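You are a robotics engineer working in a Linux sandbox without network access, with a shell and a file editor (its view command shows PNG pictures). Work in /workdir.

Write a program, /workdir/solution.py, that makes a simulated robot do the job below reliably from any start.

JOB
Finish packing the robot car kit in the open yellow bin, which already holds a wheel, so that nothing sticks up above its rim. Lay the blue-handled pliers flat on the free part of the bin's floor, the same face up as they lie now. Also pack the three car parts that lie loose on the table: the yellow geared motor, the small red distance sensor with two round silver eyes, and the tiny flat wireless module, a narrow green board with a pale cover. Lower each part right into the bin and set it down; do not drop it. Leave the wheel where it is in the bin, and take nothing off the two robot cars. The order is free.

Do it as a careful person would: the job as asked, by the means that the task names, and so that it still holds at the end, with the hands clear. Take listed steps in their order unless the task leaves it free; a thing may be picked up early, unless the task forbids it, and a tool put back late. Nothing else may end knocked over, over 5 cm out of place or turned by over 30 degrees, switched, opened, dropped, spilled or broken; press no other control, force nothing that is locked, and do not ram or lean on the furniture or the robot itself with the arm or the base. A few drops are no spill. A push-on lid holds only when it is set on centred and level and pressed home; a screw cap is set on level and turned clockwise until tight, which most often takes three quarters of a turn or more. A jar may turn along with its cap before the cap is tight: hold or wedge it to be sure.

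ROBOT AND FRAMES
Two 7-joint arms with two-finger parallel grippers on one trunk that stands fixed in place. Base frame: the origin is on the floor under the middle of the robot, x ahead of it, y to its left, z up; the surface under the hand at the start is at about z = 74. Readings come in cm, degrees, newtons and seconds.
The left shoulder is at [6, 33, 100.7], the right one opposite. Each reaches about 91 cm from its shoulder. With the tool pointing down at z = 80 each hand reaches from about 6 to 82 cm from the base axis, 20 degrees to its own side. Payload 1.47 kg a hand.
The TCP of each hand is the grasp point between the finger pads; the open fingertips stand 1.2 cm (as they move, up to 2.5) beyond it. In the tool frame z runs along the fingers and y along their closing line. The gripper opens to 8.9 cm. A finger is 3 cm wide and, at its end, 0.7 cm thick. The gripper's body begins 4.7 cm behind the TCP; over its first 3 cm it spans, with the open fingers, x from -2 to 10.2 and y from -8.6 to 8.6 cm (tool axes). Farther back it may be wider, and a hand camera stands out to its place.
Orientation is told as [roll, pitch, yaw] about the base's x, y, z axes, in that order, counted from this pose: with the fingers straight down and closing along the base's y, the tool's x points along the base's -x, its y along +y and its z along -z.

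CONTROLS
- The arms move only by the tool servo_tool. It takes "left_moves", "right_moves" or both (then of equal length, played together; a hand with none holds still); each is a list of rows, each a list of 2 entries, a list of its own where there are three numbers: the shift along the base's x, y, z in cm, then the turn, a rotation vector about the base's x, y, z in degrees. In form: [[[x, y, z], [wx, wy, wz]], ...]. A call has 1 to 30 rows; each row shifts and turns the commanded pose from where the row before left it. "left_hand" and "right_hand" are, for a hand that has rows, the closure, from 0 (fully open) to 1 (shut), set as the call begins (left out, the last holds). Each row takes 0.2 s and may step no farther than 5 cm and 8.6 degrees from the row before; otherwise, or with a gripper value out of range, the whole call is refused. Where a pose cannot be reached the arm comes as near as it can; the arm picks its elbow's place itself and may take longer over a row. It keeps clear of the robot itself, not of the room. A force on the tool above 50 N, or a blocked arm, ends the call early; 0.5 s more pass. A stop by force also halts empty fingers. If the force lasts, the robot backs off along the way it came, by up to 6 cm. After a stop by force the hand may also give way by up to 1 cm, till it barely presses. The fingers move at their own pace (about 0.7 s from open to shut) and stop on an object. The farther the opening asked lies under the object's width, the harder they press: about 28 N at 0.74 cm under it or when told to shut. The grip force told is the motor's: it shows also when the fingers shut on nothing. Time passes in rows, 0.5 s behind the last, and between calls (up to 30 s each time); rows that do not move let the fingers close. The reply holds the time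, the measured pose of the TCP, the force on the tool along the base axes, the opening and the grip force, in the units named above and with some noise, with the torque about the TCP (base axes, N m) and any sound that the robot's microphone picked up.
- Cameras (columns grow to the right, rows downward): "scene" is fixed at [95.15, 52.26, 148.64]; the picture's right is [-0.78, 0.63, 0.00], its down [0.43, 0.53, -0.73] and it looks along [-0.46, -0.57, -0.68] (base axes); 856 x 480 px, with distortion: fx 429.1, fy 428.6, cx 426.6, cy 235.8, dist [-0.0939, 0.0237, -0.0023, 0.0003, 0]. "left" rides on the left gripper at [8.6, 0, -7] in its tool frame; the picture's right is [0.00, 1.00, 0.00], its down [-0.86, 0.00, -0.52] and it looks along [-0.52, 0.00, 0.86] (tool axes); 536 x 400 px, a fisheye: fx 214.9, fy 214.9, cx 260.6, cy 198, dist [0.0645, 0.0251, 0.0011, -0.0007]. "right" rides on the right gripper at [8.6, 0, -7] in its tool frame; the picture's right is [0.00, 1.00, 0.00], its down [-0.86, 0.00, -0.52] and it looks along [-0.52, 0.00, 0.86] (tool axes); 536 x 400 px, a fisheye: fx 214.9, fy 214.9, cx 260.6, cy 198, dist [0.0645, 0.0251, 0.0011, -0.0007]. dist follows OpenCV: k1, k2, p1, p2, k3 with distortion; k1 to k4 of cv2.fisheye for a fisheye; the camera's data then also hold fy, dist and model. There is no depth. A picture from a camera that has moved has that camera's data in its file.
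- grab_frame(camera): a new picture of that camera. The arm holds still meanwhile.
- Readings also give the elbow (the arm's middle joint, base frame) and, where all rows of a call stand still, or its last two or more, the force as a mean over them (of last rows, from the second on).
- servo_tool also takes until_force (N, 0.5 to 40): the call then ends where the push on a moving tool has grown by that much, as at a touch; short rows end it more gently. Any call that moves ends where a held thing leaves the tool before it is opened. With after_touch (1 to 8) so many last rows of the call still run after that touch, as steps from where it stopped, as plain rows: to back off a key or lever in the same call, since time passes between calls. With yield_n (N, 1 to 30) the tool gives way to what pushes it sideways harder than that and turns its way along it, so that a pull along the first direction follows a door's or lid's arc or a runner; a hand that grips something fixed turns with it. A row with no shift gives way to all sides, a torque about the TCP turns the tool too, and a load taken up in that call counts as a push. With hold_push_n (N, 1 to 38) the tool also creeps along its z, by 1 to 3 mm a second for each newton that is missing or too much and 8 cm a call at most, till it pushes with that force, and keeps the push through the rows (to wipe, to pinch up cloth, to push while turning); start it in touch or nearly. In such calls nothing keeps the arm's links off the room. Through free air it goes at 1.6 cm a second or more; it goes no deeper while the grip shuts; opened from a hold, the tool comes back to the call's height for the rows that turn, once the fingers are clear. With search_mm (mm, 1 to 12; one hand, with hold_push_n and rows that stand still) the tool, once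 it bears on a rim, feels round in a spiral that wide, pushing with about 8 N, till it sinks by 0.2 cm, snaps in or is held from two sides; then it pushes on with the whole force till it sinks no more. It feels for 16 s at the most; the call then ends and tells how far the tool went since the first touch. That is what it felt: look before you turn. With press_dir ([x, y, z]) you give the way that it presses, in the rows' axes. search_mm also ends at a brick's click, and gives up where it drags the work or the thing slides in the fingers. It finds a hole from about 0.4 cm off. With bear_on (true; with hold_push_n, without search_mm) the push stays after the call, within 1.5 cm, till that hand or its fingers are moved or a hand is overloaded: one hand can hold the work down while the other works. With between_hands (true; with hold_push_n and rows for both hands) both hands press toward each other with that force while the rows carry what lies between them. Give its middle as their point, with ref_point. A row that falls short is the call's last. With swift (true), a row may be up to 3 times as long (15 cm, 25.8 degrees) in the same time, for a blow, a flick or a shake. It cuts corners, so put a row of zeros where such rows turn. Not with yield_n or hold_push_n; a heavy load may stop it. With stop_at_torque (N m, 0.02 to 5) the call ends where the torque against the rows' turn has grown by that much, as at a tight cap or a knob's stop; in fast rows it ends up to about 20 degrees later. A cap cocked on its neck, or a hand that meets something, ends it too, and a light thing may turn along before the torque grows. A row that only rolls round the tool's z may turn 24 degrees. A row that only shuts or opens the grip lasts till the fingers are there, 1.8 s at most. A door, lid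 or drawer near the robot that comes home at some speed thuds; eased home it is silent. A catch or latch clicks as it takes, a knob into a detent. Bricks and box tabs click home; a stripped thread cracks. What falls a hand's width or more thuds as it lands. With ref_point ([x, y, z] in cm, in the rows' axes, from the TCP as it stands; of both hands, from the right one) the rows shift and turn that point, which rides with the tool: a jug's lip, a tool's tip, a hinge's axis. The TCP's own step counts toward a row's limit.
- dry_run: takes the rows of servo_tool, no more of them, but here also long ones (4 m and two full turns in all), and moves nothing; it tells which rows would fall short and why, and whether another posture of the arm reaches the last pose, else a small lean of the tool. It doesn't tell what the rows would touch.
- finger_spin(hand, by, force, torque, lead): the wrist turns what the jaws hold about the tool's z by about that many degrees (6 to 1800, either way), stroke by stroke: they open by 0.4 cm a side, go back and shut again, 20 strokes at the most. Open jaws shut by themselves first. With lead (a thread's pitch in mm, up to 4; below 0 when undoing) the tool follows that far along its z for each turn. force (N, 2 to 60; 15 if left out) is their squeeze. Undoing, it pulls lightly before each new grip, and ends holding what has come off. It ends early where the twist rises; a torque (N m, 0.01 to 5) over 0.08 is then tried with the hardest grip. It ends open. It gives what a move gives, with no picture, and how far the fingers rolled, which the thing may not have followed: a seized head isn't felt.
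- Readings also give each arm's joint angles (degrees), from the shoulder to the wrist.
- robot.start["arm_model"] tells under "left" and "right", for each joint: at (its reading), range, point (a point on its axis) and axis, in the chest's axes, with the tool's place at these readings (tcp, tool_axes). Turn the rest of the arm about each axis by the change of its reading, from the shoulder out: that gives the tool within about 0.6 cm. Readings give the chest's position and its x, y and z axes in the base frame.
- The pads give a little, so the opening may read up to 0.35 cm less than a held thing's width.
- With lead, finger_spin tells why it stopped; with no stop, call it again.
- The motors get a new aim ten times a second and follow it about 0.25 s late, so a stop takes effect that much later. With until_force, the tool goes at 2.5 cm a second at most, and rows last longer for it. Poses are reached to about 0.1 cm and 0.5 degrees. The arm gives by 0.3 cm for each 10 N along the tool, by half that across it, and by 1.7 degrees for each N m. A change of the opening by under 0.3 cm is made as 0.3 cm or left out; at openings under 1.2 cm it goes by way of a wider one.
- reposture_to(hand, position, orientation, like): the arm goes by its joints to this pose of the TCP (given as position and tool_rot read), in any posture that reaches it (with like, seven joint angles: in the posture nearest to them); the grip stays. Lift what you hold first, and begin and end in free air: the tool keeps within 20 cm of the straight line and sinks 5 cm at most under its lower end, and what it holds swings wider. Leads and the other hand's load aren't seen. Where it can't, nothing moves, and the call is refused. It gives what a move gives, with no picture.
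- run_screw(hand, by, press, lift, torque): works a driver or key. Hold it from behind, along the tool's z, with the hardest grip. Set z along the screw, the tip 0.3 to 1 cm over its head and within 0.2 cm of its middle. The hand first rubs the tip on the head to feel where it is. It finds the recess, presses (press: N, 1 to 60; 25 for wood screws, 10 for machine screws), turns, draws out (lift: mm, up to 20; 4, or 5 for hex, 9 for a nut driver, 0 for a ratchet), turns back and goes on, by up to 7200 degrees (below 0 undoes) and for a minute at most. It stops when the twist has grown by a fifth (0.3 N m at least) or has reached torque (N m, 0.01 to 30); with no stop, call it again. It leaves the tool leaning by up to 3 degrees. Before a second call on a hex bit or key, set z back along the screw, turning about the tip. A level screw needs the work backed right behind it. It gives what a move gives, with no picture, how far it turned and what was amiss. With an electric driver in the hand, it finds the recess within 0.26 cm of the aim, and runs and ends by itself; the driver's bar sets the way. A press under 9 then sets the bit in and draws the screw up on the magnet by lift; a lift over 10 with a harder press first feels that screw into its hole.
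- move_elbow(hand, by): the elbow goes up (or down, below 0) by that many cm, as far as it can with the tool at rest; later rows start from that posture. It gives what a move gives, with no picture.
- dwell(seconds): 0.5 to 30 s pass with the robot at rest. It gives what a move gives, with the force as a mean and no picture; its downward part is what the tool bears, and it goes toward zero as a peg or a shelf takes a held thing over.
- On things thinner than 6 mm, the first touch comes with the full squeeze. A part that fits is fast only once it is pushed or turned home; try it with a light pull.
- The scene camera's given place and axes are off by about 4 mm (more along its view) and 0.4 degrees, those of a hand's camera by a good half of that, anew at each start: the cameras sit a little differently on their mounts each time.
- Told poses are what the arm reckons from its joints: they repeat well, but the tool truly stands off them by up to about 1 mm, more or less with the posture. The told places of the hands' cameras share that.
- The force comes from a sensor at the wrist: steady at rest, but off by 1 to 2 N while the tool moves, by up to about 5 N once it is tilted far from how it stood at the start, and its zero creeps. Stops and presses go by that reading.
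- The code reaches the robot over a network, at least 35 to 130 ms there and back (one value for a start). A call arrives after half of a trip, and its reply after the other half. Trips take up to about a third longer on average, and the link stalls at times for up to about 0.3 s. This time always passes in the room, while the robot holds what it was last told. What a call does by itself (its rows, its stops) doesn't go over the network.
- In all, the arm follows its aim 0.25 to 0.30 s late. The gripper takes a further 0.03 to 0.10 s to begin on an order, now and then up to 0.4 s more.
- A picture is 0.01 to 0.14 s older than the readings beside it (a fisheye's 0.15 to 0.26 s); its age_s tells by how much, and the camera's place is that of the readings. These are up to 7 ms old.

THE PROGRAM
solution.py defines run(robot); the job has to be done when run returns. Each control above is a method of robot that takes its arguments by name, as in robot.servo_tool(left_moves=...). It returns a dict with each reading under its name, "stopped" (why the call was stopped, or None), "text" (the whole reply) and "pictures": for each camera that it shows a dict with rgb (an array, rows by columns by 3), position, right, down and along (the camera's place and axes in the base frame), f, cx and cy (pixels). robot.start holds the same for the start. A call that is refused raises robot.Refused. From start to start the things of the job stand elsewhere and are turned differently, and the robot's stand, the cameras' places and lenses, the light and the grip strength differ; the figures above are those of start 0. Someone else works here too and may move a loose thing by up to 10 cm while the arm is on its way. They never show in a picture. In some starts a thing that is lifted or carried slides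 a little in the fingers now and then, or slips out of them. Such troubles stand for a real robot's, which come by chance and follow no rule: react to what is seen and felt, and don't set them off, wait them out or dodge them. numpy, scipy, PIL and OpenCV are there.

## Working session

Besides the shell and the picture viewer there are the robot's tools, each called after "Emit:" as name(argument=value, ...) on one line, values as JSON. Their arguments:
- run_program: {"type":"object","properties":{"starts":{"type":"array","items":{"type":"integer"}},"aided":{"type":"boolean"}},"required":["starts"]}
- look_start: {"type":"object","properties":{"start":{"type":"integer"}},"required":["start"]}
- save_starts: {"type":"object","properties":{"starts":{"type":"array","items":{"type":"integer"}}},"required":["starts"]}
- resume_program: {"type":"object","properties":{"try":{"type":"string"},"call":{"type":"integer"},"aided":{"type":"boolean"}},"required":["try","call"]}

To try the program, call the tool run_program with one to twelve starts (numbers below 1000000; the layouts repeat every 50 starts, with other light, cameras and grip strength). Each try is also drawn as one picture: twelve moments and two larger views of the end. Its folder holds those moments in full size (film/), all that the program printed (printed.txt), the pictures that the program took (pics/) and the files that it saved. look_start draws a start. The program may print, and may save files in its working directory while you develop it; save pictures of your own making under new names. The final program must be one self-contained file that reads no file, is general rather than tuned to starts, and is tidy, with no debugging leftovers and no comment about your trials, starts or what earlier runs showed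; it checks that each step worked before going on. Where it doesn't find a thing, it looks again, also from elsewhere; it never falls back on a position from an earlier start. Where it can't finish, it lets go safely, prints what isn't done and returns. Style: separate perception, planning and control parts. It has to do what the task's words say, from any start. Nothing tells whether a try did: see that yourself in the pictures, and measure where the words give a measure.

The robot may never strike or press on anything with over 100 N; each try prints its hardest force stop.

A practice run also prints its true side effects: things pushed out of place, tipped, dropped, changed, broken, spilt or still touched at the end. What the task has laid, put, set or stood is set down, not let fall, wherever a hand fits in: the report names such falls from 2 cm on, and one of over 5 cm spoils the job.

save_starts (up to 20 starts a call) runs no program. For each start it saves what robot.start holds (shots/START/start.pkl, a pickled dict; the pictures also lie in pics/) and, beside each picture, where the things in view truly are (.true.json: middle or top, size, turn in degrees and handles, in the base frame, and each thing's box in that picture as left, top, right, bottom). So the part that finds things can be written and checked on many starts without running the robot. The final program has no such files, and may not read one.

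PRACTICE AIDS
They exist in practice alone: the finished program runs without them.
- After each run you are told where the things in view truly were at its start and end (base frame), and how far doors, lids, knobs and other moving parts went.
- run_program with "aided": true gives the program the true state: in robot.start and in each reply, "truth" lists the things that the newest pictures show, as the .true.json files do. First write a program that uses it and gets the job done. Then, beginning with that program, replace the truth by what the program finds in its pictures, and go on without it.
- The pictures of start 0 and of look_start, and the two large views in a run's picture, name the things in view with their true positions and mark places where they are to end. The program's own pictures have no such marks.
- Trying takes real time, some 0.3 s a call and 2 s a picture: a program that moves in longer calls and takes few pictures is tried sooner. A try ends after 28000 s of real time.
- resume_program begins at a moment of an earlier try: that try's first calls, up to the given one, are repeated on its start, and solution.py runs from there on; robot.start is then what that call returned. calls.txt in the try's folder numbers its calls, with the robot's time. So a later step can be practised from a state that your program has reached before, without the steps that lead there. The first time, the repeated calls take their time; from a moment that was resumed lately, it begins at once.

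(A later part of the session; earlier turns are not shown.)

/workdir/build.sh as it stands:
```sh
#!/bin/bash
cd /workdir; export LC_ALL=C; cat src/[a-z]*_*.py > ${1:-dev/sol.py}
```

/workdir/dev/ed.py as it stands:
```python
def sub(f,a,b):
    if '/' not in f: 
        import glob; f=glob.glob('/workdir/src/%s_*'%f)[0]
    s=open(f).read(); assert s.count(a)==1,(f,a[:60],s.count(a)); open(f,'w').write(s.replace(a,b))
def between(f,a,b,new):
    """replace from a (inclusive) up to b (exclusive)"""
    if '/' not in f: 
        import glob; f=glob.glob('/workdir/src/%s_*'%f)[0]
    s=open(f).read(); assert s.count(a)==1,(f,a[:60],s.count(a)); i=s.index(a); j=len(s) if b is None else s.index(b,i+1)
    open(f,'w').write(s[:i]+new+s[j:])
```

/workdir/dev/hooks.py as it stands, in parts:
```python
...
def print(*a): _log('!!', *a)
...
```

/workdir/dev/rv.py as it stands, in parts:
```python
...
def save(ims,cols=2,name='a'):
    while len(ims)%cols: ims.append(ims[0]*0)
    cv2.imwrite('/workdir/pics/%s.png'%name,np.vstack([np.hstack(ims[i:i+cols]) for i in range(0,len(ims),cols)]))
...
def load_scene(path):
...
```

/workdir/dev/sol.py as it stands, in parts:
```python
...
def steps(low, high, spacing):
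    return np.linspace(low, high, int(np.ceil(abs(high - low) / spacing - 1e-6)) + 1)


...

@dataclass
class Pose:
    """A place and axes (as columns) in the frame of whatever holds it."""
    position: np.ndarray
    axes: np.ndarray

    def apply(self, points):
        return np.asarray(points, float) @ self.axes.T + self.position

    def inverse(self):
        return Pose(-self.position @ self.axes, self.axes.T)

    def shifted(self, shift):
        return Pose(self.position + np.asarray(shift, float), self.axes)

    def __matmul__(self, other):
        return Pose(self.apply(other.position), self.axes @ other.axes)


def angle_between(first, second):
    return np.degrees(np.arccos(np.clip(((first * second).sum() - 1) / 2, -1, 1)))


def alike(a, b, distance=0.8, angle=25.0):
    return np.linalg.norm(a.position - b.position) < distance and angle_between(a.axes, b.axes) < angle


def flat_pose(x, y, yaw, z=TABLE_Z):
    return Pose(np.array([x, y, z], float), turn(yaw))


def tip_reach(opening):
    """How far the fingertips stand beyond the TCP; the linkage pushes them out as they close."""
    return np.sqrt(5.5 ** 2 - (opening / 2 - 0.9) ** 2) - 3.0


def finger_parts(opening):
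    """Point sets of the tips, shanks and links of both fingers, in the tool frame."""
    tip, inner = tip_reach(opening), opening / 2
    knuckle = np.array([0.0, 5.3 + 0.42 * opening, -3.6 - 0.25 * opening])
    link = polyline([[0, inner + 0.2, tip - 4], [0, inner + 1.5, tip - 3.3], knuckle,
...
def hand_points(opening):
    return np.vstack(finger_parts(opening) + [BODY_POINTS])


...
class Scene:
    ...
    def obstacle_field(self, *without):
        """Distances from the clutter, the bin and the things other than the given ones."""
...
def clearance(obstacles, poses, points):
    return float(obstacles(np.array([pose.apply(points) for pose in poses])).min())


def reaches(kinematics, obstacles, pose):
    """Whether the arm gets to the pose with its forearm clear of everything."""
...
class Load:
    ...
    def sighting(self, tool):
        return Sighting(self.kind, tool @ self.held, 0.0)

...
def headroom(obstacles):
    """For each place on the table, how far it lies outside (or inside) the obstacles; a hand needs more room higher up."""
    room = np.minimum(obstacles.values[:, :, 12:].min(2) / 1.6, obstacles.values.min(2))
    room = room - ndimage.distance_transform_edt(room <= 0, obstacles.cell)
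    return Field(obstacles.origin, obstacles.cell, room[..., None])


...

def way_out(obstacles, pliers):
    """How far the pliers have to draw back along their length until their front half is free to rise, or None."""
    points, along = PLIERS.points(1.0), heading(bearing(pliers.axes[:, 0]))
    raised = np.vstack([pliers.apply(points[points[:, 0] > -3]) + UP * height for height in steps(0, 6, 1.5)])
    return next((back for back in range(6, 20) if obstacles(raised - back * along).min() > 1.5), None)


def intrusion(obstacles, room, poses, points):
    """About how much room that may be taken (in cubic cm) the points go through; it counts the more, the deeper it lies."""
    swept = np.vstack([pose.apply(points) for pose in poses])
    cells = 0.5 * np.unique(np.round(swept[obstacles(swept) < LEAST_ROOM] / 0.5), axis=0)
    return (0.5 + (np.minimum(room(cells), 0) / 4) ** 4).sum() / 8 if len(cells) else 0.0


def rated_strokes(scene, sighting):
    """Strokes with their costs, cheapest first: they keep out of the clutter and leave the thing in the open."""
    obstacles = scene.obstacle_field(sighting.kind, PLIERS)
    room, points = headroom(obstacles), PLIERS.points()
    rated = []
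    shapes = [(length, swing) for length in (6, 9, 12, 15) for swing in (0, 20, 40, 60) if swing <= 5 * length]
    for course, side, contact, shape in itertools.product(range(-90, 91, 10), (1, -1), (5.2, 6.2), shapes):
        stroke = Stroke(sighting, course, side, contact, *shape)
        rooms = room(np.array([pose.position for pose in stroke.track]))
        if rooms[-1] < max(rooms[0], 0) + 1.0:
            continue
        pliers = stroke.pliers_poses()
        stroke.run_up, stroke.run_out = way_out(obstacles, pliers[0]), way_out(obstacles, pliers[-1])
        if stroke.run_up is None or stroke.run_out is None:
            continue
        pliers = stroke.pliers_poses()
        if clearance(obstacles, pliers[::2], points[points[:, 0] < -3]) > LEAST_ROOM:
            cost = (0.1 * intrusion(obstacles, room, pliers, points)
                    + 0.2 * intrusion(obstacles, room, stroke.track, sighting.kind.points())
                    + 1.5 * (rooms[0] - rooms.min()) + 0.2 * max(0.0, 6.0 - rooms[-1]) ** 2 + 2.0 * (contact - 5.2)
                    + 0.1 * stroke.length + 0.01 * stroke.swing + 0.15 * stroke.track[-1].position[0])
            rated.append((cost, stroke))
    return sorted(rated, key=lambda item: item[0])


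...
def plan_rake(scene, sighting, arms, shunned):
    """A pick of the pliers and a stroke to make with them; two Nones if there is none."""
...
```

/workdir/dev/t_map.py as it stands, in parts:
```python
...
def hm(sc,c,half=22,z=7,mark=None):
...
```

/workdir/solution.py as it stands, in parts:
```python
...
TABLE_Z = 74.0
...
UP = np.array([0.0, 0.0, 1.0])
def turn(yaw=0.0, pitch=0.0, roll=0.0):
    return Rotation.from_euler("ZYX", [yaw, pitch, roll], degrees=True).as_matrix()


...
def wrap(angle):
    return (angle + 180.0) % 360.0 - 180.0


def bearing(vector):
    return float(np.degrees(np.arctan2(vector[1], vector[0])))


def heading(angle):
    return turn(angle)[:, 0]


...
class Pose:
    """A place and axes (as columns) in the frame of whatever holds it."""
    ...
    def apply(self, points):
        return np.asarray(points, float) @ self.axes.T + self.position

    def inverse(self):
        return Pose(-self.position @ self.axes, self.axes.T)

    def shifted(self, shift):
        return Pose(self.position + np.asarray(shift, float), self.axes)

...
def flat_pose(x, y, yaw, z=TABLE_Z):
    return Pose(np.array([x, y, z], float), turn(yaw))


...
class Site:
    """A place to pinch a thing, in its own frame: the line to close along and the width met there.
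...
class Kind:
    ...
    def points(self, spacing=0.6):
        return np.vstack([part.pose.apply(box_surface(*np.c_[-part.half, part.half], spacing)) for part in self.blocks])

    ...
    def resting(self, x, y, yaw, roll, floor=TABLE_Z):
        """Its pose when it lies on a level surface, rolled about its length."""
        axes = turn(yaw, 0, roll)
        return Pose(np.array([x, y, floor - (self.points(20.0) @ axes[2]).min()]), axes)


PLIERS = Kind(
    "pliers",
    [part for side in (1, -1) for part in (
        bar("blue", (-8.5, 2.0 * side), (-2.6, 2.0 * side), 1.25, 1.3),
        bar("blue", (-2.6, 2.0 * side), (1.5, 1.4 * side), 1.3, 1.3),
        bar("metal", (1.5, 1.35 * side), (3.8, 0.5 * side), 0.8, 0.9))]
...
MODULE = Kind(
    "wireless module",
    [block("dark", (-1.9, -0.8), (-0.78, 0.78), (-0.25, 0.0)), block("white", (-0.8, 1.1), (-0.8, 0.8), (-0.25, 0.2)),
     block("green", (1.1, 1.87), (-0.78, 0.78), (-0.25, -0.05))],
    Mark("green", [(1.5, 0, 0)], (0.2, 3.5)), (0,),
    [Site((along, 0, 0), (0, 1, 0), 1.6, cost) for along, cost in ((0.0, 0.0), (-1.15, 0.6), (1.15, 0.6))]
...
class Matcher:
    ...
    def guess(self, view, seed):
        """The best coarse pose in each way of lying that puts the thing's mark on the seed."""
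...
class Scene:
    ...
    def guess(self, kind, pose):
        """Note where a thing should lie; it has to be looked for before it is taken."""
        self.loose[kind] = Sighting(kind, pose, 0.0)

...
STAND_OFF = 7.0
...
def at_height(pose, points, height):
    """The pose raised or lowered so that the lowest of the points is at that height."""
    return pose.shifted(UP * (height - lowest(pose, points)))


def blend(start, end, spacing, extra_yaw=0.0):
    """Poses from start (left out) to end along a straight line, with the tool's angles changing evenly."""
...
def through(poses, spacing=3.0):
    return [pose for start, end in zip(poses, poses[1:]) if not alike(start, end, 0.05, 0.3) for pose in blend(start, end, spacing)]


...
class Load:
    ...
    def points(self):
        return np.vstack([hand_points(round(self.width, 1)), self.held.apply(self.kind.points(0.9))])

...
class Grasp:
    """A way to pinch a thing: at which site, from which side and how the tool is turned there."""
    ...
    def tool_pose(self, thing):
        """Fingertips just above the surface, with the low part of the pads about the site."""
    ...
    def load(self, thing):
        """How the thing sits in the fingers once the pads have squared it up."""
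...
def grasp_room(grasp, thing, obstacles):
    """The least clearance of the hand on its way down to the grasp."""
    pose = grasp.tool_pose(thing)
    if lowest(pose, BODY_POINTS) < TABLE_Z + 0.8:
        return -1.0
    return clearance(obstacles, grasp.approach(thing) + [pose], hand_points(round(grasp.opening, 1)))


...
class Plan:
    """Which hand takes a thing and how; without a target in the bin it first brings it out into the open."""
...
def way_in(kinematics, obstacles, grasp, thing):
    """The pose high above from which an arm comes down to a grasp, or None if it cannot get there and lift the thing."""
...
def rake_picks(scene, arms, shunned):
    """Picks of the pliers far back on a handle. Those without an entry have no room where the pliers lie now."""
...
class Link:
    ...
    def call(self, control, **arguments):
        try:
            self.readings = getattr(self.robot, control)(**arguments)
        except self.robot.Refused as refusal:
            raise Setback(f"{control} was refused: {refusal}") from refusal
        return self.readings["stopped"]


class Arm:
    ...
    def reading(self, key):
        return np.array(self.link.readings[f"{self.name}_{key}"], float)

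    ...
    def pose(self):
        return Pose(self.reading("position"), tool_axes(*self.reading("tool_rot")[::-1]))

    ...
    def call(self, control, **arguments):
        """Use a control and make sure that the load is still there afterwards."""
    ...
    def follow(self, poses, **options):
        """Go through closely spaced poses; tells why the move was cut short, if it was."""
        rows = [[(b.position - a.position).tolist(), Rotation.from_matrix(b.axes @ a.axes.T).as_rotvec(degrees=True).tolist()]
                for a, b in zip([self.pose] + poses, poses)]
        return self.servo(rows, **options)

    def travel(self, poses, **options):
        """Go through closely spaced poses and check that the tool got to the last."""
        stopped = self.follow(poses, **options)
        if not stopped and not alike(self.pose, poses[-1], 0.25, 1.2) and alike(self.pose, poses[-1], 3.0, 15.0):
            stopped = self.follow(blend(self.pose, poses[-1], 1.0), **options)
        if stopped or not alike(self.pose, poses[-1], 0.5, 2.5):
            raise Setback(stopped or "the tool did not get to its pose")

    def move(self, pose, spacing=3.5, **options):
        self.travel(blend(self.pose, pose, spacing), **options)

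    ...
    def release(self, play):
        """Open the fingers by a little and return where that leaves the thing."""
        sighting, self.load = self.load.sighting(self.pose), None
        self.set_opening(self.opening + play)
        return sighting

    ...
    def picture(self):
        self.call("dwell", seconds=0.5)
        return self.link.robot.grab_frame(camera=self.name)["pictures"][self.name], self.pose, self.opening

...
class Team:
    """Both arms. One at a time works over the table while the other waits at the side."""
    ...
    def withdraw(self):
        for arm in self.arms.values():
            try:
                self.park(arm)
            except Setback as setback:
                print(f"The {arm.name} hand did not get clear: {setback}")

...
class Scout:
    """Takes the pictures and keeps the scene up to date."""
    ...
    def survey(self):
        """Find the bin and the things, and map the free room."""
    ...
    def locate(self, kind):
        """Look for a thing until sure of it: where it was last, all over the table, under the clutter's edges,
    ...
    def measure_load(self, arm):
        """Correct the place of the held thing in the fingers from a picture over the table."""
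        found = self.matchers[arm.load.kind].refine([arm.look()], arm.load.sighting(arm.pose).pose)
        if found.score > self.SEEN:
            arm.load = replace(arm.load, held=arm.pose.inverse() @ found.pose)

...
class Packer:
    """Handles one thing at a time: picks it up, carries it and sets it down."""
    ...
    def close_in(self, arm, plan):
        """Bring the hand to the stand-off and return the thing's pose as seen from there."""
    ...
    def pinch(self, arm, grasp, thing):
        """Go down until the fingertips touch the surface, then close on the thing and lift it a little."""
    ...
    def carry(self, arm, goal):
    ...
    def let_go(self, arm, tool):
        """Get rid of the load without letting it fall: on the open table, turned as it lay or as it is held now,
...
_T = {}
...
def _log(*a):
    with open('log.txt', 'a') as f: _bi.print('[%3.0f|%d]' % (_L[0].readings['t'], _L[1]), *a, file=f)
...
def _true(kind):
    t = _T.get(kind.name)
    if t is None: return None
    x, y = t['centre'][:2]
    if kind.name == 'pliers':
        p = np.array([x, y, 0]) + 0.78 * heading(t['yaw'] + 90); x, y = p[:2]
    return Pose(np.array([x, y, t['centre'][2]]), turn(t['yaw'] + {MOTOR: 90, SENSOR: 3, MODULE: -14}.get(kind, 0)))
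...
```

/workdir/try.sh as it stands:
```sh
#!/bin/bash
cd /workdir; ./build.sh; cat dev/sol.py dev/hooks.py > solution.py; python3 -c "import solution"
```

```bash
cd /workdir; grep -E 'DRAG|measure_load|setback' runs/040_start89/log.txt | cut -c1-200
```

```text
[ 85|53] measure_load err [ 0.06 -0.08 -0.11] 1 tilt 14/15
[ 97|64] !! DRAG wire pitch 12 off 0.0 way 180 rel -35 stop False z -0.47 moved along 0.1 across 0.1 turn 2 [72.2  24.7  74.25] tilt 0 74.3
[100|67] measure_load err [ 0.05 -0.05 -0.19] 0 tilt 10/14
[111|77] !! DRAG wire pitch 12 off 0.0 way 0 rel -37 stop False z -0.53 moved along 0.0 across 0.0 turn 0 [72.2  24.7  74.25] tilt 0 74.3
[114|80] measure_load err [-0.07 -0.02 -0.16] 1 tilt 17/22
[126|90] !! DRAG wire pitch 20 off 0.0 way 150 rel -37 stop False z -0.50 moved along 0.0 across 0.0 turn 0 [72.2  24.7  74.25] tilt 0 74.3
[129|93] measure_load err [ 0.05 -0.07 -0.15] -0 tilt 17/22
[141|103] !! DRAG wire pitch 20 off 0.0 way -30 rel -37 stop False z -0.52 moved along 0.1 across -0.0 turn 2 [72.3  24.6  74.25] tilt 0 74.3
[144|106] measure_load err [ 0.05 -0.07 -0.14] -0 tilt 13/18
[156|116] !! DRAG wire pitch 16 off -1.2 way 180 rel -39 stop False z -0.53 moved along -0.1 across -0.0 turn 0 [72.4  24.6  74.25] tilt 0 74.3
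[160|119] measure_load err [ 0.02 -0.06 -0.2 ] 0 tilt 12/18
[172|129] !! DRAG wire pitch 16 off 0.0 way 0 rel -39 stop False z -0.53 moved along 4.7 across 0.1 turn 0 [77.1  24.7  74.25] tilt 0 74.3
[175|132] measure_load err [ 0.05  0.01 -0.2 ] 1 tilt 12/18
[186|142] !! DRAG wire pitch 16 off 0 way -90 rel -39 stop False z -0.56 moved along 3.2 across -0.5 turn 14 [76.6  21.5  74.25] tilt 0 74.3
[190|145] measure_load err [0.44 2.06 0.99] -29 tilt 31/31
[202|155] !! DRAG wire pitch 30 off 0 way 180 rel -53 stop False z -0.41 moved along 4.3 across -0.5 turn 0 [72.3  22.   74.25] tilt 0 74.3
[206|158] measure_load err [-0.12  1.9   0.47] -27 tilt 5/14
[217|168] !! DRAG dist pitch 12 off 0.0 way 180 rel -70 stop False z -0.51 moved along 0.2 across 0.0 turn 0 [74.7  8.9 74.9] tilt 17 74.9
[221|171] measure_load err [-0.07  1.93  0.49] -27 tilt 6/14
[232|181] !! DRAG dist pitch 12 off 0.0 way 0 rel -70 stop False z -0.53 moved along 0.0 across 0.0 turn 0 [74.7  8.9 74.9] tilt 17 74.9
[236|184] measure_load err [0.85 1.69 0.59] -27 tilt 13/21
[248|194] !! DRAG dist pitch 20 off 0.0 way 180 rel 80 stop False z -0.46 moved along 0.0 across 0.0 turn 0 [74.7  8.9 74.9] tilt 17 74.9
[251|197] measure_load err [0.84 1.74 0.6 ] -27 tilt 13/22
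[263|207] !! DRAG dist pitch 20 off 0.0 way 0 rel 80 stop False z -0.67 moved along 0.0 across 0.0 turn 0 [74.7  8.9 74.9] tilt 17 74.9
[269|210] measure_load err [-1.09  1.58  0.59] -28 tilt 6/14
[281|220] !! DRAG dist pitch 12 off 0.0 way 180 rel -40 stop False z -0.51 moved along 0.0 across 0.0 turn 0 [74.7  8.9 74.9] tilt 17 74.9
```

```bash
cd /workdir; cat > dev/x_pull.py <<'E'

def run(robot):
    team = Team(robot); scout = Scout(team); scout.survey(); P = Packer(team, scout); sc = scout.scene
    picks = [p for p in rake_picks(sc, P.chains, []) if p.entry and p.hand == 'left' and p.grasp.tilt == 30]
    pick = [p for p in picks if p.grasp.load(sc.loose[PLIERS].pose).held.axes[0, 0] > 0][0]
    arm = team.arms['left']
    P.pinch(arm, pick.grasp, P.close_in(arm, pick))
    kind = MODULE
    m = sc.loose.pop(kind).pose
    def go(course, pitch, start, end, down):
        def tool(place, z):
            axes = turn(course, pitch, 10.0 * arm.load.site.free_side[1])
            pl = at_height(Pose(place - 8.6 * axes[:, 0], axes), PLIERS.points(20.0), TABLE_Z + z)
            return pl @ arm.load.held.inverse()
        P.carry(arm, tool(start, 3)); scout.measure_load(arm)
        arm.move(tool(start, 1.5))
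        arm.follow(blend(arm.pose, tool(start, -down), 0.15), until_force=4.0)
        z = arm.pose.position[2] - tool(start, 0).position[2]
        arm.travel(through([arm.pose, tool(end, z + 0.12)], 0.4), until_force=6.0)
        arm.move(arm.pose.shifted(UP * 3)); arm.picture()
        t = _true(kind); return kind.resting(*t.position[:2], bearing(t.axes[:, 0]), 0)
    for pitch, course, sidestep, way in ((14, 0, 0, 0), (14, -20, 0, 0), (14, 15, 0, 0), (10, -20, 0, 0), (18, 0, 0.4, 0), (14, 10, 0, 20), (14, -10, 0, -20), (14, 0, -0.4, 0)):
        along = heading(course)
        pts = m.apply(MODULE.points(0.2)); side = np.abs((pts - m.position) @ heading(course + 90)) < 0.6
        far = ((pts[side] - m.position) @ along).max()
        start = m.position + along * (far + 0.4 + 0.3 / np.tan(np.radians(pitch))) + sidestep * heading(course + 90)
        t = go(course, pitch, start, start - 8 * heading(course + way), 0.5); d = t.position - m.position
        _log('!! PULL pitch', pitch, 'off', sidestep, 'way', way, 'rel %.0f' % (wrap(2 * (course - bearing(m.axes[:, 0]))) / 2), 'moved along %.1f across %.1f turn %.0f' % (-d @ heading(course + way), d @ heading(course + way + 90), wrap(bearing(t.axes[:, 0]) - bearing(m.axes[:, 0]))), t.position)
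        m = t
        goal = np.array([75.0, 19.0, 74.25]); c = float(np.clip(bearing(goal - m.position), -30, 30))
        if goal[0] - m.position[0] > 2: m = go(c, 10, m.position - 2.8 * heading(c), m.position + (goal[0] - m.position[0] - 1.5) * heading(c), 0.5)
    sc.guess(kind, m)
    P.let_go(arm, pick.grasp.tool_pose(flat_pose(60, 5, 0, 74.8)))
E
./try.sh; cat dev/x_pull.py >> solution.py
```

```text
(no output)
```

Emit:
run_program(starts=[89], aided=true)

```text
start 89: the program crashed; ended at 94 s after 60 calls; force stops 0; side effects: pliers/arm is still touched; pliers doesn't lie flat; picture: runs/041_start89/film.png
truly, at the start (base frame, cm): pliers middle [60.1, 4.7, 74.8], turned -88.0 degrees; parts bin top [41.0, 10.0, 74.4], turned 0.0 degrees; wireless module middle [72.2, 24.7, 74.3], turned 51.0 degrees; parts bin middle [41.0, 10.0, 80.2], turned 0.0 degrees; geared motor middle [50.1, -18.0, 75.1], turned -25.0 degrees; distance sensor middle [74.7, 8.9, 74.9], turned -113.0 degrees; spare wheel middle [44.4, 15.5, 75.6], turned -90.0 degrees; empty tape core middle [58.5, -15.5, 74.9], turned -90.0 degrees
truly, at the end (base frame, cm): pliers middle [59.5, 23.9, 79.5], turned -1.0 degrees; wireless module middle [64.7, 24.4, 74.3], turned 55.0 degrees; parts bin middle [41.0, 10.0, 80.2], turned 0.0 degrees; geared motor middle [50.1, -18.0, 75.1], turned -25.0 degrees; distance sensor middle [74.7, 8.9, 74.9], turned -113.0 degrees; marker pen middle [58.0, 26.0, 74.9], turned -70.0 degrees; cross screwdriver middle [57.5, 43.0, 75.5], turned -78.0 degrees; computer power plug middle [80.1, 31.2, 74.4], turned -54.0 degrees; single-board computer middle [85.1, 30.7, 75.0], turned -54.0 degrees; jumper wire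 middle [87.1, 32.6, 81.0]; jumper wire middle [89.1, 29.8, 80.0]; grey recycling tray middle [62.5, 59.0, 75.1], turned -90.0 degrees; jumper wire middle [87.9, 12.3, 82.7]; caster fork middle [89.1, 15.3, 76.9], turned to -0.3 degrees (shut 0.0, open 360.0); jumper wire middle [90.9, 15.6, 83.6]; jumper wire middle [88.9, 10.6, 80.9]
truly, parts that move: kitchen scale tare button slides from 0 (shut) to 2 (open) mm: -0 at the start, -0 to -0 on the way, -0 at the end; tester plunger slides from 0 (shut) to 8 (open) mm: -0 at the start, -0 to -0 on the way, -0 at the end; test wheel turns from 0 (shut) to 360 (open) degrees: -0 at the start, -0 to -0 on the way, -0 at the end; voltage dial turns from 0 (shut) to 270 (open) degrees: 0 at the start, 0 to 0 on the way, 0 at the end; supply switch turns from -12 (shut) to 12 (open) degrees: -12 at the start, -12 to -12 on the way, -12 at the end; caster fork turns from 0 (shut) to 360 (open) degrees: -0.3 at the start, -0.3 to -0.3 on the way, -0.3 at the end; caster wheel turns from 0 (shut) to 360 (open) degrees: 2.8 at the start, 2.8 to 2.8 on the way, 2.8 at the end; upload button slides from 0 (shut) to 1 (open) mm: -0 at the start, -0 to -0 on the way, -0 at the end
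Traceback (most recent call last):
  File "solution.py", line 2296, in run
    if goal[0] - m.position[0] > 2: m = go(c, 10, m.position - 2.8 * heading(c), m.position + (goal[0] - m.position[0] - 1.5) * heading(c), 0.5)
                                        ~~^^^^^^^^^^^^^^^^^^^^^^^^^^^^^^^^^^^^^^^^^^^^^^^^^^^^^^^^^^^^^^^^^^^^^^^^^^^^^^^^^^^^^^^^^^^^^^^^^^^^^^
  File "solution.py", line 2280, in go
    P.carry(arm, tool(start, 3)); scout.measure_load(arm)
    ~~~~~~~^^^^^^^^^^^^^^^^^^^^^
  File "solution.py", line 2158, in g
    try: r = f(self, *a, **k)
             ~^^^^^^^^^^^^^^^
  File "solution.py", line 1946, in carry
    raise Setback("there is no clear way to carry it")
<run_path>.Setback: there is no clear way to carry it
```

```bash
cd /workdir; grep -E 'PULL|measure_load|setback' runs/041_start89/log.txt | cut -c1-200
```

```text
[ 83|54] measure_load err [ 0.08 -0.01 -0.12] 1 tilt 16/17
[ 94|60] !! PULL pitch 14 off 0 way 0 rel -35 moved along 7.6 across -0.3 turn 6 [64.7  24.4  74.25]
[ 94|60]   setback there is no clear way to carry it in carry
```

```bash
cd /workdir; python - <<'E'
s=open('dev/x_pull.py').read()
a=s.index("        goal = np.array([75.0"); b=s.index("    sc.guess(kind, m)")
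push=s[a:b].replace('75.0, 19.0','78.0, 20.0')
s=s[:a]+s[b:]
s=s.replace("        along = heading(course)\n        pts",push+"        along = heading(course)\n        pts").replace('start - 8 *','start - 6.5 *')
s=s.replace("(14, 0, 0, 0), (14, -20","(14, -20")
open('dev/x_pull.py','w').write(s)
E
./try.sh; cat dev/x_pull.py >> solution.py
```

```text
(no output)
```

Emit:
run_program(starts=[89], aided=true)

```text
start 89: the program crashed; ended at 80 s after 50 calls; force stops 0; side effects: pliers/arm is still touched; picture: runs/042_start89/film.png
truly, at the start (base frame, cm): pliers middle [60.1, 4.7, 74.8], turned -88.0 degrees; parts bin top [41.0, 10.0, 74.4], turned 0.0 degrees; wireless module middle [72.2, 24.7, 74.3], turned 51.0 degrees; parts bin middle [41.0, 10.0, 80.2], turned 0.0 degrees; geared motor middle [50.1, -18.0, 75.1], turned -25.0 degrees; distance sensor middle [74.7, 8.9, 74.9], turned -113.0 degrees; spare wheel middle [44.4, 15.5, 75.6], turned -90.0 degrees; empty tape core middle [58.5, -15.5, 74.9], turned -90.0 degrees
truly, at the end (base frame, cm): pliers middle [60.2, 4.6, 80.2], turned -88.0 degrees; wireless module middle [72.2, 24.7, 74.3], turned 51.0 degrees; parts bin middle [41.0, 10.0, 80.2], turned 0.0 degrees; geared motor middle [50.1, -18.0, 75.1], turned -25.0 degrees; distance sensor middle [74.7, 8.9, 74.9], turned -113.0 degrees; insulating tape middle [64.0, -9.0, 74.9], turned -90.0 degrees; marker pen middle [58.0, 26.0, 74.9], turned -70.0 degrees; empty tape core middle [58.5, -15.5, 74.9], turned -90.0 degrees; jumper wire middle [87.9, 12.3, 82.7]; jumper wire middle [88.9, 10.6, 80.9]; caster fork middle [89.1, 15.3, 76.9], turned to -0.3 degrees (shut 0.0, open 360.0); propped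 car motor driver middle [90.7, 13.5, 81.9], turned -85.0 degrees; jumper wire middle [87.3, -6.3, 81.5]; jumper wire middle [91.1, 9.5, 80.1]; jumper wire middle [91.1, 10.9, 84.3]; jumper wire middle [88.0, -5.3, 81.4]
truly, parts that move: kitchen scale tare button slides from 0 (shut) to 2 (open) mm: -0 at the start, -0 to -0 on the way, -0 at the end; caster fork turns from 0 (shut) to 360 (open) degrees: -0.3 at the start, -0.3 to -0.3 on the way, -0.3 at the end; tester plunger slides from 0 (shut) to 8 (open) mm: -0 at the start, -0 to -0 on the way, -0 at the end; test wheel turns from 0 (shut) to 360 (open) degrees: -0 at the start, -0 to -0 on the way, -0 at the end; voltage dial turns from 0 (shut) to 270 (open) degrees: 0 at the start, 0 to 0 on the way, 0 at the end; supply switch turns from -12 (shut) to 12 (open) degrees: -12 at the start, -12 to -12 on the way, -12 at the end; caster wheel turns from 0 (shut) to 360 (open) degrees: 2.8 at the start, 2.8 to 2.8 on the way, 2.8 at the end
Traceback (most recent call last):
  File "solution.py", line 2289, in run
    if goal[0] - m.position[0] > 2: m = go(c, 10, m.position - 2.8 * heading(c), m.position + (goal[0] - m.position[0] - 1.5) * heading(c), 0.5)
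                                        ~~^^^^^^^^^^^^^^^^^^^^^^^^^^^^^^^^^^^^^^^^^^^^^^^^^^^^^^^^^^^^^^^^^^^^^^^^^^^^^^^^^^^^^^^^^^^^^^^^^^^^^^
  File "solution.py", line 2280, in go
    P.carry(arm, tool(start, 3)); scout.measure_load(arm)
    ~~~~~~~^^^^^^^^^^^^^^^^^^^^^
  File "solution.py", line 2158, in g
    try: r = f(self, *a, **k)
             ~^^^^^^^^^^^^^^^
  File "solution.py", line 1946, in carry
    raise Setback("there is no clear way to carry it")
<run_path>.Setback: there is no clear way to carry it
```

```bash
cd /workdir; grep -E 'PULL|setback' runs/042_start89/log.txt | cut -c1-200;  grep -E 'measure_load' runs/042_start89/log.txt | cut -c22-200 | tr '\n' ';'
```

```text
[ 80|50]   setback there is no clear way to carry it in carry
```

```bash
cd /workdir; cat dev/ed.py; cd dev; python - <<'E'
from ed import *
between('g','@dataclass\nclass Stroke:','def way_out(','''@dataclass
class Stroke:
    """A move of the pliers' jaws that rakes a thing out from under the clutter's edge.

    The jaws go in along their length on a course, from `run_up` before the thing, and at the end draw back by `run_out`.
    """
    thing: Sighting
    course: float
    length: int
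    run_up: float = field(default=0.0, init=False)
    run_out: float = field(default=0.0, init=False)

    ROLL = 8.0

    def tool_poses(self, load):
        return [pose @ load.held.inverse() for pose in self.pliers_poses(self.ROLL * load.site.free_side[1])]


@dataclass
class Sweep(Stroke):
    """The jaws go in beside the thing and push it across, swinging like a wiper. They meet it at `contact` ahead of the pliers' middle."""
    side: int
    contact: float
    swing: float

    GAP = 1.55
    PITCH = 8.0

    @functools.cached_property
    def frames(self):
        """Level frames on the table under the jaws while they go across, a centimetre apart."""
        pose, across = self.thing.pose, self.side * heading(self.course + 90)
        beside = (pose.apply(self.thing.kind.points(20.0)) @ across).max() - pose.position @ across + self.GAP
        frames = [flat_pose(*(pose.position + beside * across)[:2], self.course)]
        for course in self.course - self.side * self.swing * np.linspace(0, 1, self.length + 1)[1:]:
            frames.append(Pose(frames[-1].position + heading(course - 90 * self.side), turn(course)))
        return frames

    @functools.cached_property
    def track(self):
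        """The thing's poses while it is pushed along."""
        return [frame @ self.frames[0].inverse() @ self.thing.pose for frame in self.frames]

    def pliers_poses(self, roll=0.0):
        first, last = self.frames[0], self.frames[-1]
        aside = last.shifted(self.side * last.axes[:, 1])
        frames = ([first.shifted(-back * first.axes[:, 0]) for back in steps(self.run_up, 0, 1.0)[:-1]] + self.frames
                  + [aside.shifted(-back * last.axes[:, 0]) for back in steps(0, self.run_out, 1.5)])
        axes = turn(0, self.PITCH, roll)
        offset = at_height(Pose(-self.contact * axes[:, 0], axes), PLIERS.points(20.0), 0.0)
        return [frame @ offset for frame in frames]

    def awkwardness(self):
        return 2.0 * (self.contact - 5.2) + 0.01 * self.swing


@dataclass
class Pull(Stroke):
    """The jaws go in over a flat thing and dip behind it; their sloping underside then draws it back by its far edge."""
    pitch: float

    ROLL = 10.0
    NOD = 7.0

    @functools.cached_property
    def track(self):
        return [self.thing.pose.shifted(-back * heading(self.course)) for back in range(self.length + 1)]

    def pliers_poses(self, roll=0.0):
        thing, along = self.thing.pose, heading(self.course)
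        offsets = self.thing.kind.points(0.3) @ thing.axes.T @ turn(self.course)
        behind = offsets[np.abs(offsets[:, 1]) < 0.6, 0].max() + 0.4 + 0.3 / np.tan(np.radians(self.pitch))
        corners, axes = PLIERS.points(20.0), turn(self.course, self.pitch, roll)
        dipped = at_height(Pose(thing.position + behind * along - corners[:, 0].max() * axes[:, 0], axes), corners, TABLE_Z)
        grip, axes = [PLIERS.sites[-1].point[0], 0, 0], turn(self.course, self.pitch - self.NOD, roll)
        raised = Pose(dipped.apply(grip) - axes @ grip, axes)
        legs = ((dipped, [self.run_up]), (raised, steps(self.run_up, 0, 1.0)), (dipped, range(self.length + 1)),
                (raised, self.length + steps(0, self.run_out, 1.5)))
        return [pose.shifted(-back * along) for pose, backs in legs for back in backs]

    def awkwardness(self):
        return 0.2 * (18 - self.pitch)


def stroke_choices(sighting):
    flat = sighting.pose.apply(sighting.kind.points(20.0))[:, 2].max() < TABLE_Z + 0.8
    for course, length in itertools.product(range(-90, 91, 5), (6, 9, 12, 15)):
        for side, contact, swing in itertools.product((1, -1), (5.2, 6.2), (0, 20, 40, 60)):
            if course % 10 == 0 and swing <= 5 * length:
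                yield Sweep(sighting, course, length, side, contact, swing)
        for pitch in (13, 18) if flat else ():
            yield Pull(sighting, course, length, pitch)


''')
sub('g','''    shapes = [(length, swing) for length in (6, 9, 12, 15) for swing in (0, 20, 40, 60) if swing <= 5 * length]
    for course, side, contact, shape in itertools.product(range(-90, 91, 10), (1, -1), (5.2, 6.2), shapes):
        stroke = Stroke(sighting, course, side, contact, *shape)
''','''    for stroke in stroke_choices(sighting):
''')
sub('g','''0.2 * max(0.0, 6.0 - rooms[-1]) ** 2 + 2.0 * (contact - 5.2)
                    + 0.1 * stroke.length + 0.01 * stroke.swing + 0.15''','''0.2 * max(0.0, 6.0 - rooms[-1]) ** 2
                    + stroke.awkwardness() + 0.1 * stroke.length + 0.15''')
E
cd ..; ./build.sh; cd dev; cat > t37.py <<'E'
from rv import *
from t_map import hm
sc,K,tools,joints,loads=load_scene('037_start37/scene144.gz')
m=sc.loose[MODULE]; ob=sc.obstacle_field(MODULE,PLIERS); H=headroom(ob); P=PLIERS.points()
t=time.time(); RS=rated_strokes(sc,m); print(len(RS),time.time()-t,[(round(float(c),1),type(s).__name__,s.course,s.length,s.run_up,s.run_out) for c,s in RS[:8]])
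for c in range(-35,6,5):
    s=Pull(m,c,12,13); pl=s.pliers_poses(); a,b=way_out(ob,pl[0]),way_out(ob,pl[-1]); s.run_up,s.run_out=a or 10,b or 6; pl=s.pliers_poses()
    print(c,a,b,'handles %.2f'%clearance(ob,pl[::2],P[P[:,0]<-3]),'intr %.0f'%intrusion(ob,H,pl,P),'rooms',H(np.array([p.position for p in s.track]))[::3])
s=Pull(m,-20,12,13); save(hm(sc,m.pose.position-[4,0,0],16,mark=s.pliers_poses()[2].apply(P)),4)
t=time.time(); print(plan_rake(sc,m,K,[]),time.time()-t)
E
python t37.py | cut -c1-400
```

```text
def sub(f,a,b):
    if '/' not in f: 
        import glob; f=glob.glob('/workdir/src/%s_*'%f)[0]
    s=open(f).read(); assert s.count(a)==1,(f,a[:60],s.count(a)); open(f,'w').write(s.replace(a,b))
def between(f,a,b,new):
    """replace from a (inclusive) up to b (exclusive)"""
    if '/' not in f: 
        import glob; f=glob.glob('/workdir/src/%s_*'%f)[0]
    s=open(f).read(); assert s.count(a)==1,(f,a[:60],s.count(a)); i=s.index(a); j=len(s) if b is None else s.index(b,i+1)
    open(f,'w').write(s[:i]+new+s[j:])
0 1.1890532970428467 []
-35 None 19 handles 0.00 intr 173 rooms [-4.21 -2.43 -2.03 -0.08 -0.21]
-30 None 14 handles 0.01 intr 162 rooms [-4.21 -2.68 -2.5  -0.52  1.04]
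-25 18 6 handles 0.24 intr 195 rooms [-4.21 -2.94 -2.92 -0.92  0.65]
-20 16 6 handles 0.00 intr 206 rooms [-4.21 -3.2  -3.46 -1.49 -0.28]
-15 16 6 handles 0.00 intr 225 rooms [-4.21 -3.47 -3.87 -2.1   0.11]
-10 16 6 handles 0.00 intr 233 rooms [-4.21 -3.73 -4.28 -1.93  0.66]
-5 17 6 handles 0.00 intr 251 rooms [-4.21 -3.98 -4.62 -1.78  0.84]
0 16 6 handles 0.00 intr 296 rooms [-4.21 -4.23 -4.82 -1.98  0.8 ]
5 16 6 handles 0.00 intr 317 rooms [-4.21 -4.48 -4.76 -1.78  0.86]
(None, None) 3.034388780593872
```

View /workdir/pics/a.png

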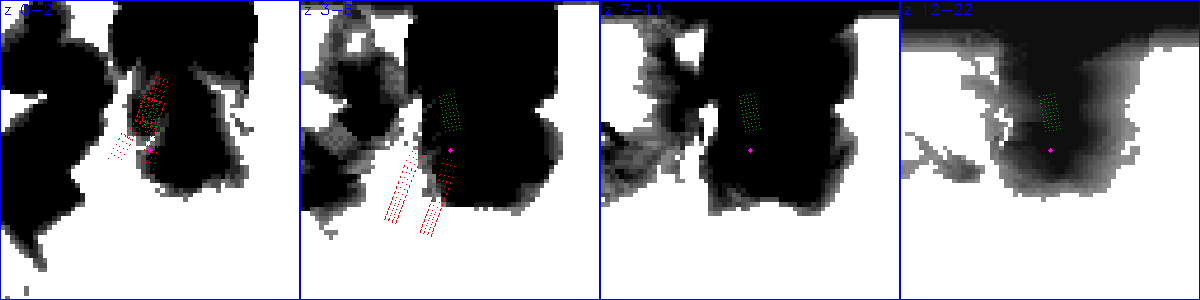

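```bash
cd /workdir/dev; cat > t37.py <<'E'
from rv import *
from t_map import hm
sc,K,tools,joints,loads=load_scene('037_start37/scene144.gz')
m=sc.loose[MODULE]; ob=sc.obstacle_field(MODULE,PLIERS); H=headroom(ob); P=PLIERS.points()
picks=[(p,p.grasp.load(sc.loose[PLIERS].pose)) for p in rake_picks(sc,K,[]) if p.hand=='left']
picks=[(p,l) for p,l in picks if l.held.axes[0,0]>0 and p.grasp.tilt>=20]
for pitch in (13,18,22):
  for c in range(-45,-14,5):
    s=Pull(m,c,9,pitch); s.run_up,s.run_out=9,6; pl=s.pliers_poses()
    out='p%d c%d handles %.2f/%.2f intr %.0f |'%(pitch,c,clearance(ob,pl,P[P[:,0]<-3]),clearance(ob,pl[10:12],P[P[:,0]<-3]),intrusion(ob,H,pl,P))
    for p,l in picks:
        if p.grasp.site.point[1]>0:
            T=s.tool_poses(l); out+=' t%d %.1f%s'%(p.grasp.tilt,clearance(ob,T,hand_points(1.4)),''.join(h[0] for h in K if reaches(K[h],ob,T[11])))
    print(out)
s=Pull(m,-30,9,18); l=[l for p,l in picks if p.grasp.site.point[1]>0 and p.grasp.tilt==40][0]
save(hm(sc,m.pose.position-[8,-3,0],18,mark=s.tool_poses(l)[2].apply(l.points)),4)
E
python t37.py | cut -c1-400
```

```text
p13 c-45 handles 0.00/0.00 intr 199 | t20 0.0 t30 0.0 t40 0.0 t48 0.0
p13 c-40 handles 0.00/0.00 intr 166 | t20 0.0 t30 0.0 t40 0.0 t48 0.0
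p13 c-35 handles 0.00/0.00 intr 170 | t20 0.0 t30 0.0 t40 0.0 t48 0.0
p13 c-30 handles 0.00/0.14 intr 162 | t20 0.0 t30 0.0 t40 0.0 t48 0.0
p13 c-25 handles 0.24/0.27 intr 195 | t20 0.0 t30 0.0 t40 0.0 t48 0.0
p13 c-20 handles 0.00/0.00 intr 206 | t20 0.0 t30 0.0 t40 0.0 t48 0.0l
p13 c-15 handles 0.00/0.00 intr 225 | t20 0.0 t30 0.0 t40 0.0 t48 0.0l
p18 c-45 handles 0.00/0.00 intr 186 | t20 0.0 t30 0.0 t40 0.0 t48 0.0
p18 c-40 handles 0.00/0.00 intr 147 | t20 0.0 t30 0.0 t40 0.0 t48 0.0
p18 c-35 handles 0.00/0.03 intr 146 | t20 0.0 t30 0.0 t40 0.0 t48 0.0
p18 c-30 handles 0.04/0.04 intr 149 | t20 0.0 t30 0.0 t40 0.0 t48 0.0
p18 c-25 handles 0.00/0.00 intr 182 | t20 0.0 t30 0.0 t40 0.0 t48 0.0
p18 c-20 handles 0.00/0.00 intr 198 | t20 0.0 t30 0.0 t40 0.0 t48 0.0
p18 c-15 handles 0.00/0.00 intr 219 | t20 0.0 t30 0.0 t40 0.0 t48 0.0l
p22 c-45 handles 0.00/0.00 intr 183 | t20 0.0 t30 0.0 t40 0.0 t48 0.0
p22 c-40 handles 0.00/0.00 intr 137 | t20 0.0 t30 0.0 t40 0.0 t48 0.0
p22 c-35 handles 0.06/0.39 intr 148 | t20 0.0 t30 0.0 t40 0.0 t48 0.0
p22 c-30 handles 0.00/0.00 intr 150 | t20 0.0 t30 0.0 t40 0.0 t48 0.0
p22 c-25 handles 0.00/0.00 intr 185 | t20 0.0 t30 0.0 t40 0.0 t48 0.0
p22 c-20 handles 0.00/0.00 intr 203 | t20 0.0 t30 0.0 t40 0.0 t48 0.0
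p22 c-15 handles 0.00/0.00 intr 225 | t20 0.0 t30 0.0 t40 0.0 t48 0.0l
```

View /workdir/pics/a.png

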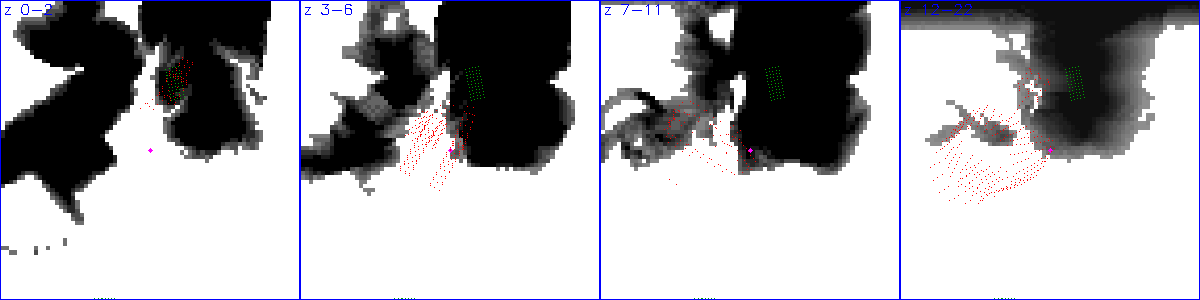

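```bash
cd /workdir; cat > dev/x_sag.py <<'E'

def run(robot):
    team = Team(robot); scout = Scout(team); scout.survey(); P = Packer(team, scout); sc = scout.scene
    arm = team.arms['left']; first = True
    for u, tilt, side in ((-4.5, 30, 1), (-5.5, 30, 1), (-6.8, 30, 1), (-5.5, 48, -1), (-6.8, 48, -1), (-5.5, 0, 1), (-6.8, 0, 1)):
        scout.locate(PLIERS); th = sc.loose[PLIERS].pose; ob = sc.obstacle_field(PLIERS)
        site = Site((u, 2.0 * side, 0), (0, 1, 0), 1.4, 0, (0, -side, 0))
        g = [g for g in (Grasp(PLIERS, site, f, 0, tilt, 0, 0.55) for f in (1, -1)) if g.load(th).held.axes[0, 0] > 0][0]
        entry = way_in(arm.kinematics, ob, g, th)
        if entry is None or grasp_room(g, th, ob) < 0.3:
            _log('!! no way', u, tilt); continue
        plan = Plan('left', g, entry, None, 0.4, 0, 0)
        th = P.close_in(arm, plan); P.pinch(arm, g, th); arm.picture(); a = _T['pliers']['tilt']
        arm.call('dwell', seconds=10); arm.picture()
        _log('!! SAG u', u, 'tilt', tilt, 'w %.2f' % arm.opening, 'sag', a, _T['pliers']['tilt'], 'grip', arm.reading('grip_force'))
        arm.follow(blend(arm.pose, g.tool_pose(th).shifted(UP * 0.2), 0.5), until_force=5.0)
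        s = arm.release(1.2); sc.guess(PLIERS, th); arm.move(arm.pose.shifted(UP * 0.5 - arm.pose.axes[:, 2] * STAND_OFF), 2.0)
    team.withdraw()
E
./try.sh; cat dev/x_sag.py >> solution.py
```

```text
(no output)
```

Emit:
run_program(starts=[89], aided=true)

```text
start 89: the program ran to its end; ended at 303 s after 180 calls; force stops 0; side effects: none; picture: runs/043_start89/film.png
truly, at the start (base frame, cm): pliers middle [60.1, 4.7, 74.8], turned -88.0 degrees; parts bin top [41.0, 10.0, 74.4], turned 0.0 degrees; wireless module middle [72.2, 24.7, 74.3], turned 51.0 degrees; parts bin middle [41.0, 10.0, 80.2], turned 0.0 degrees; geared motor middle [50.1, -18.0, 75.1], turned -25.0 degrees; distance sensor middle [74.7, 8.9, 74.9], turned -113.0 degrees; spare wheel middle [44.4, 15.5, 75.6], turned -90.0 degrees; empty tape core middle [58.5, -15.5, 74.9], turned -90.0 degrees
truly, at the end (base frame, cm): pliers middle [58.2, 4.3, 74.8], turned -71.0 degrees; wireless module middle [72.2, 24.7, 74.3], turned 51.0 degrees; parts bin middle [41.0, 10.0, 80.2], turned 0.0 degrees; geared motor middle [50.1, -18.0, 75.1], turned -25.0 degrees; distance sensor middle [74.7, 8.9, 74.9], turned -113.0 degrees; kitchen scale tare button middle [37.4, 68.5, 75.9], slid to -0.0 (shut 0.0, open 0.2); sponge middle [48.5, -64.0, 75.6]
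truly, parts that move: kitchen scale tare button slides from 0 (shut) to 2 (open) mm: -0 at the start, -0 to -0 on the way, -0 at the end; caster fork turns from 0 (shut) to 360 (open) degrees: -0.3 at the start, -0.3 to -0.3 on the way, -0.3 at the end; tester plunger slides from 0 (shut) to 8 (open) mm: -0 at the start, -0 to -0 on the way, -0 at the end; test wheel turns from 0 (shut) to 360 (open) degrees: -0 at the start, -0 to -0 on the way, -0 at the end; voltage dial turns from 0 (shut) to 270 (open) degrees: 0 at the start, 0 to 0 on the way, 0 at the end; supply switch turns from -12 (shut) to 12 (open) degrees: -12 at the start, -12 to -12 on the way, -12 at the end; upload button slides from 0 (shut) to 1 (open) mm: -0 at the start, -0 to -0 on the way, -0 at the end; caster wheel turns from 0 (shut) to 360 (open) degrees: 2.8 at the start, 2.8 to 2.8 on the way, 2.8 at the end
```

```bash
cd /workdir; grep -E '!!|setback' runs/043_start89/log.txt | cut -c1-200
```

```text
[ 87|55] !! SAG u -4.5 tilt 30 w 1.35 sag 1 1 grip 27.7
[138|85] !! SAG u -5.5 tilt 30 w 1.40 sag 1 0 grip 28.1
[188|115] !! SAG u -6.8 tilt 30 w 1.35 sag 22 22 grip 27.9
[208|129] !! no way -5.5 48
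[208|129] !! no way -6.8 48
[241|145] !! SAG u -5.5 tilt 0 w 1.35 sag 1 1 grip 27.9
[293|175] !! SAG u -6.8 tilt 0 w 1.35 sag 1 1 grip 27.6
```

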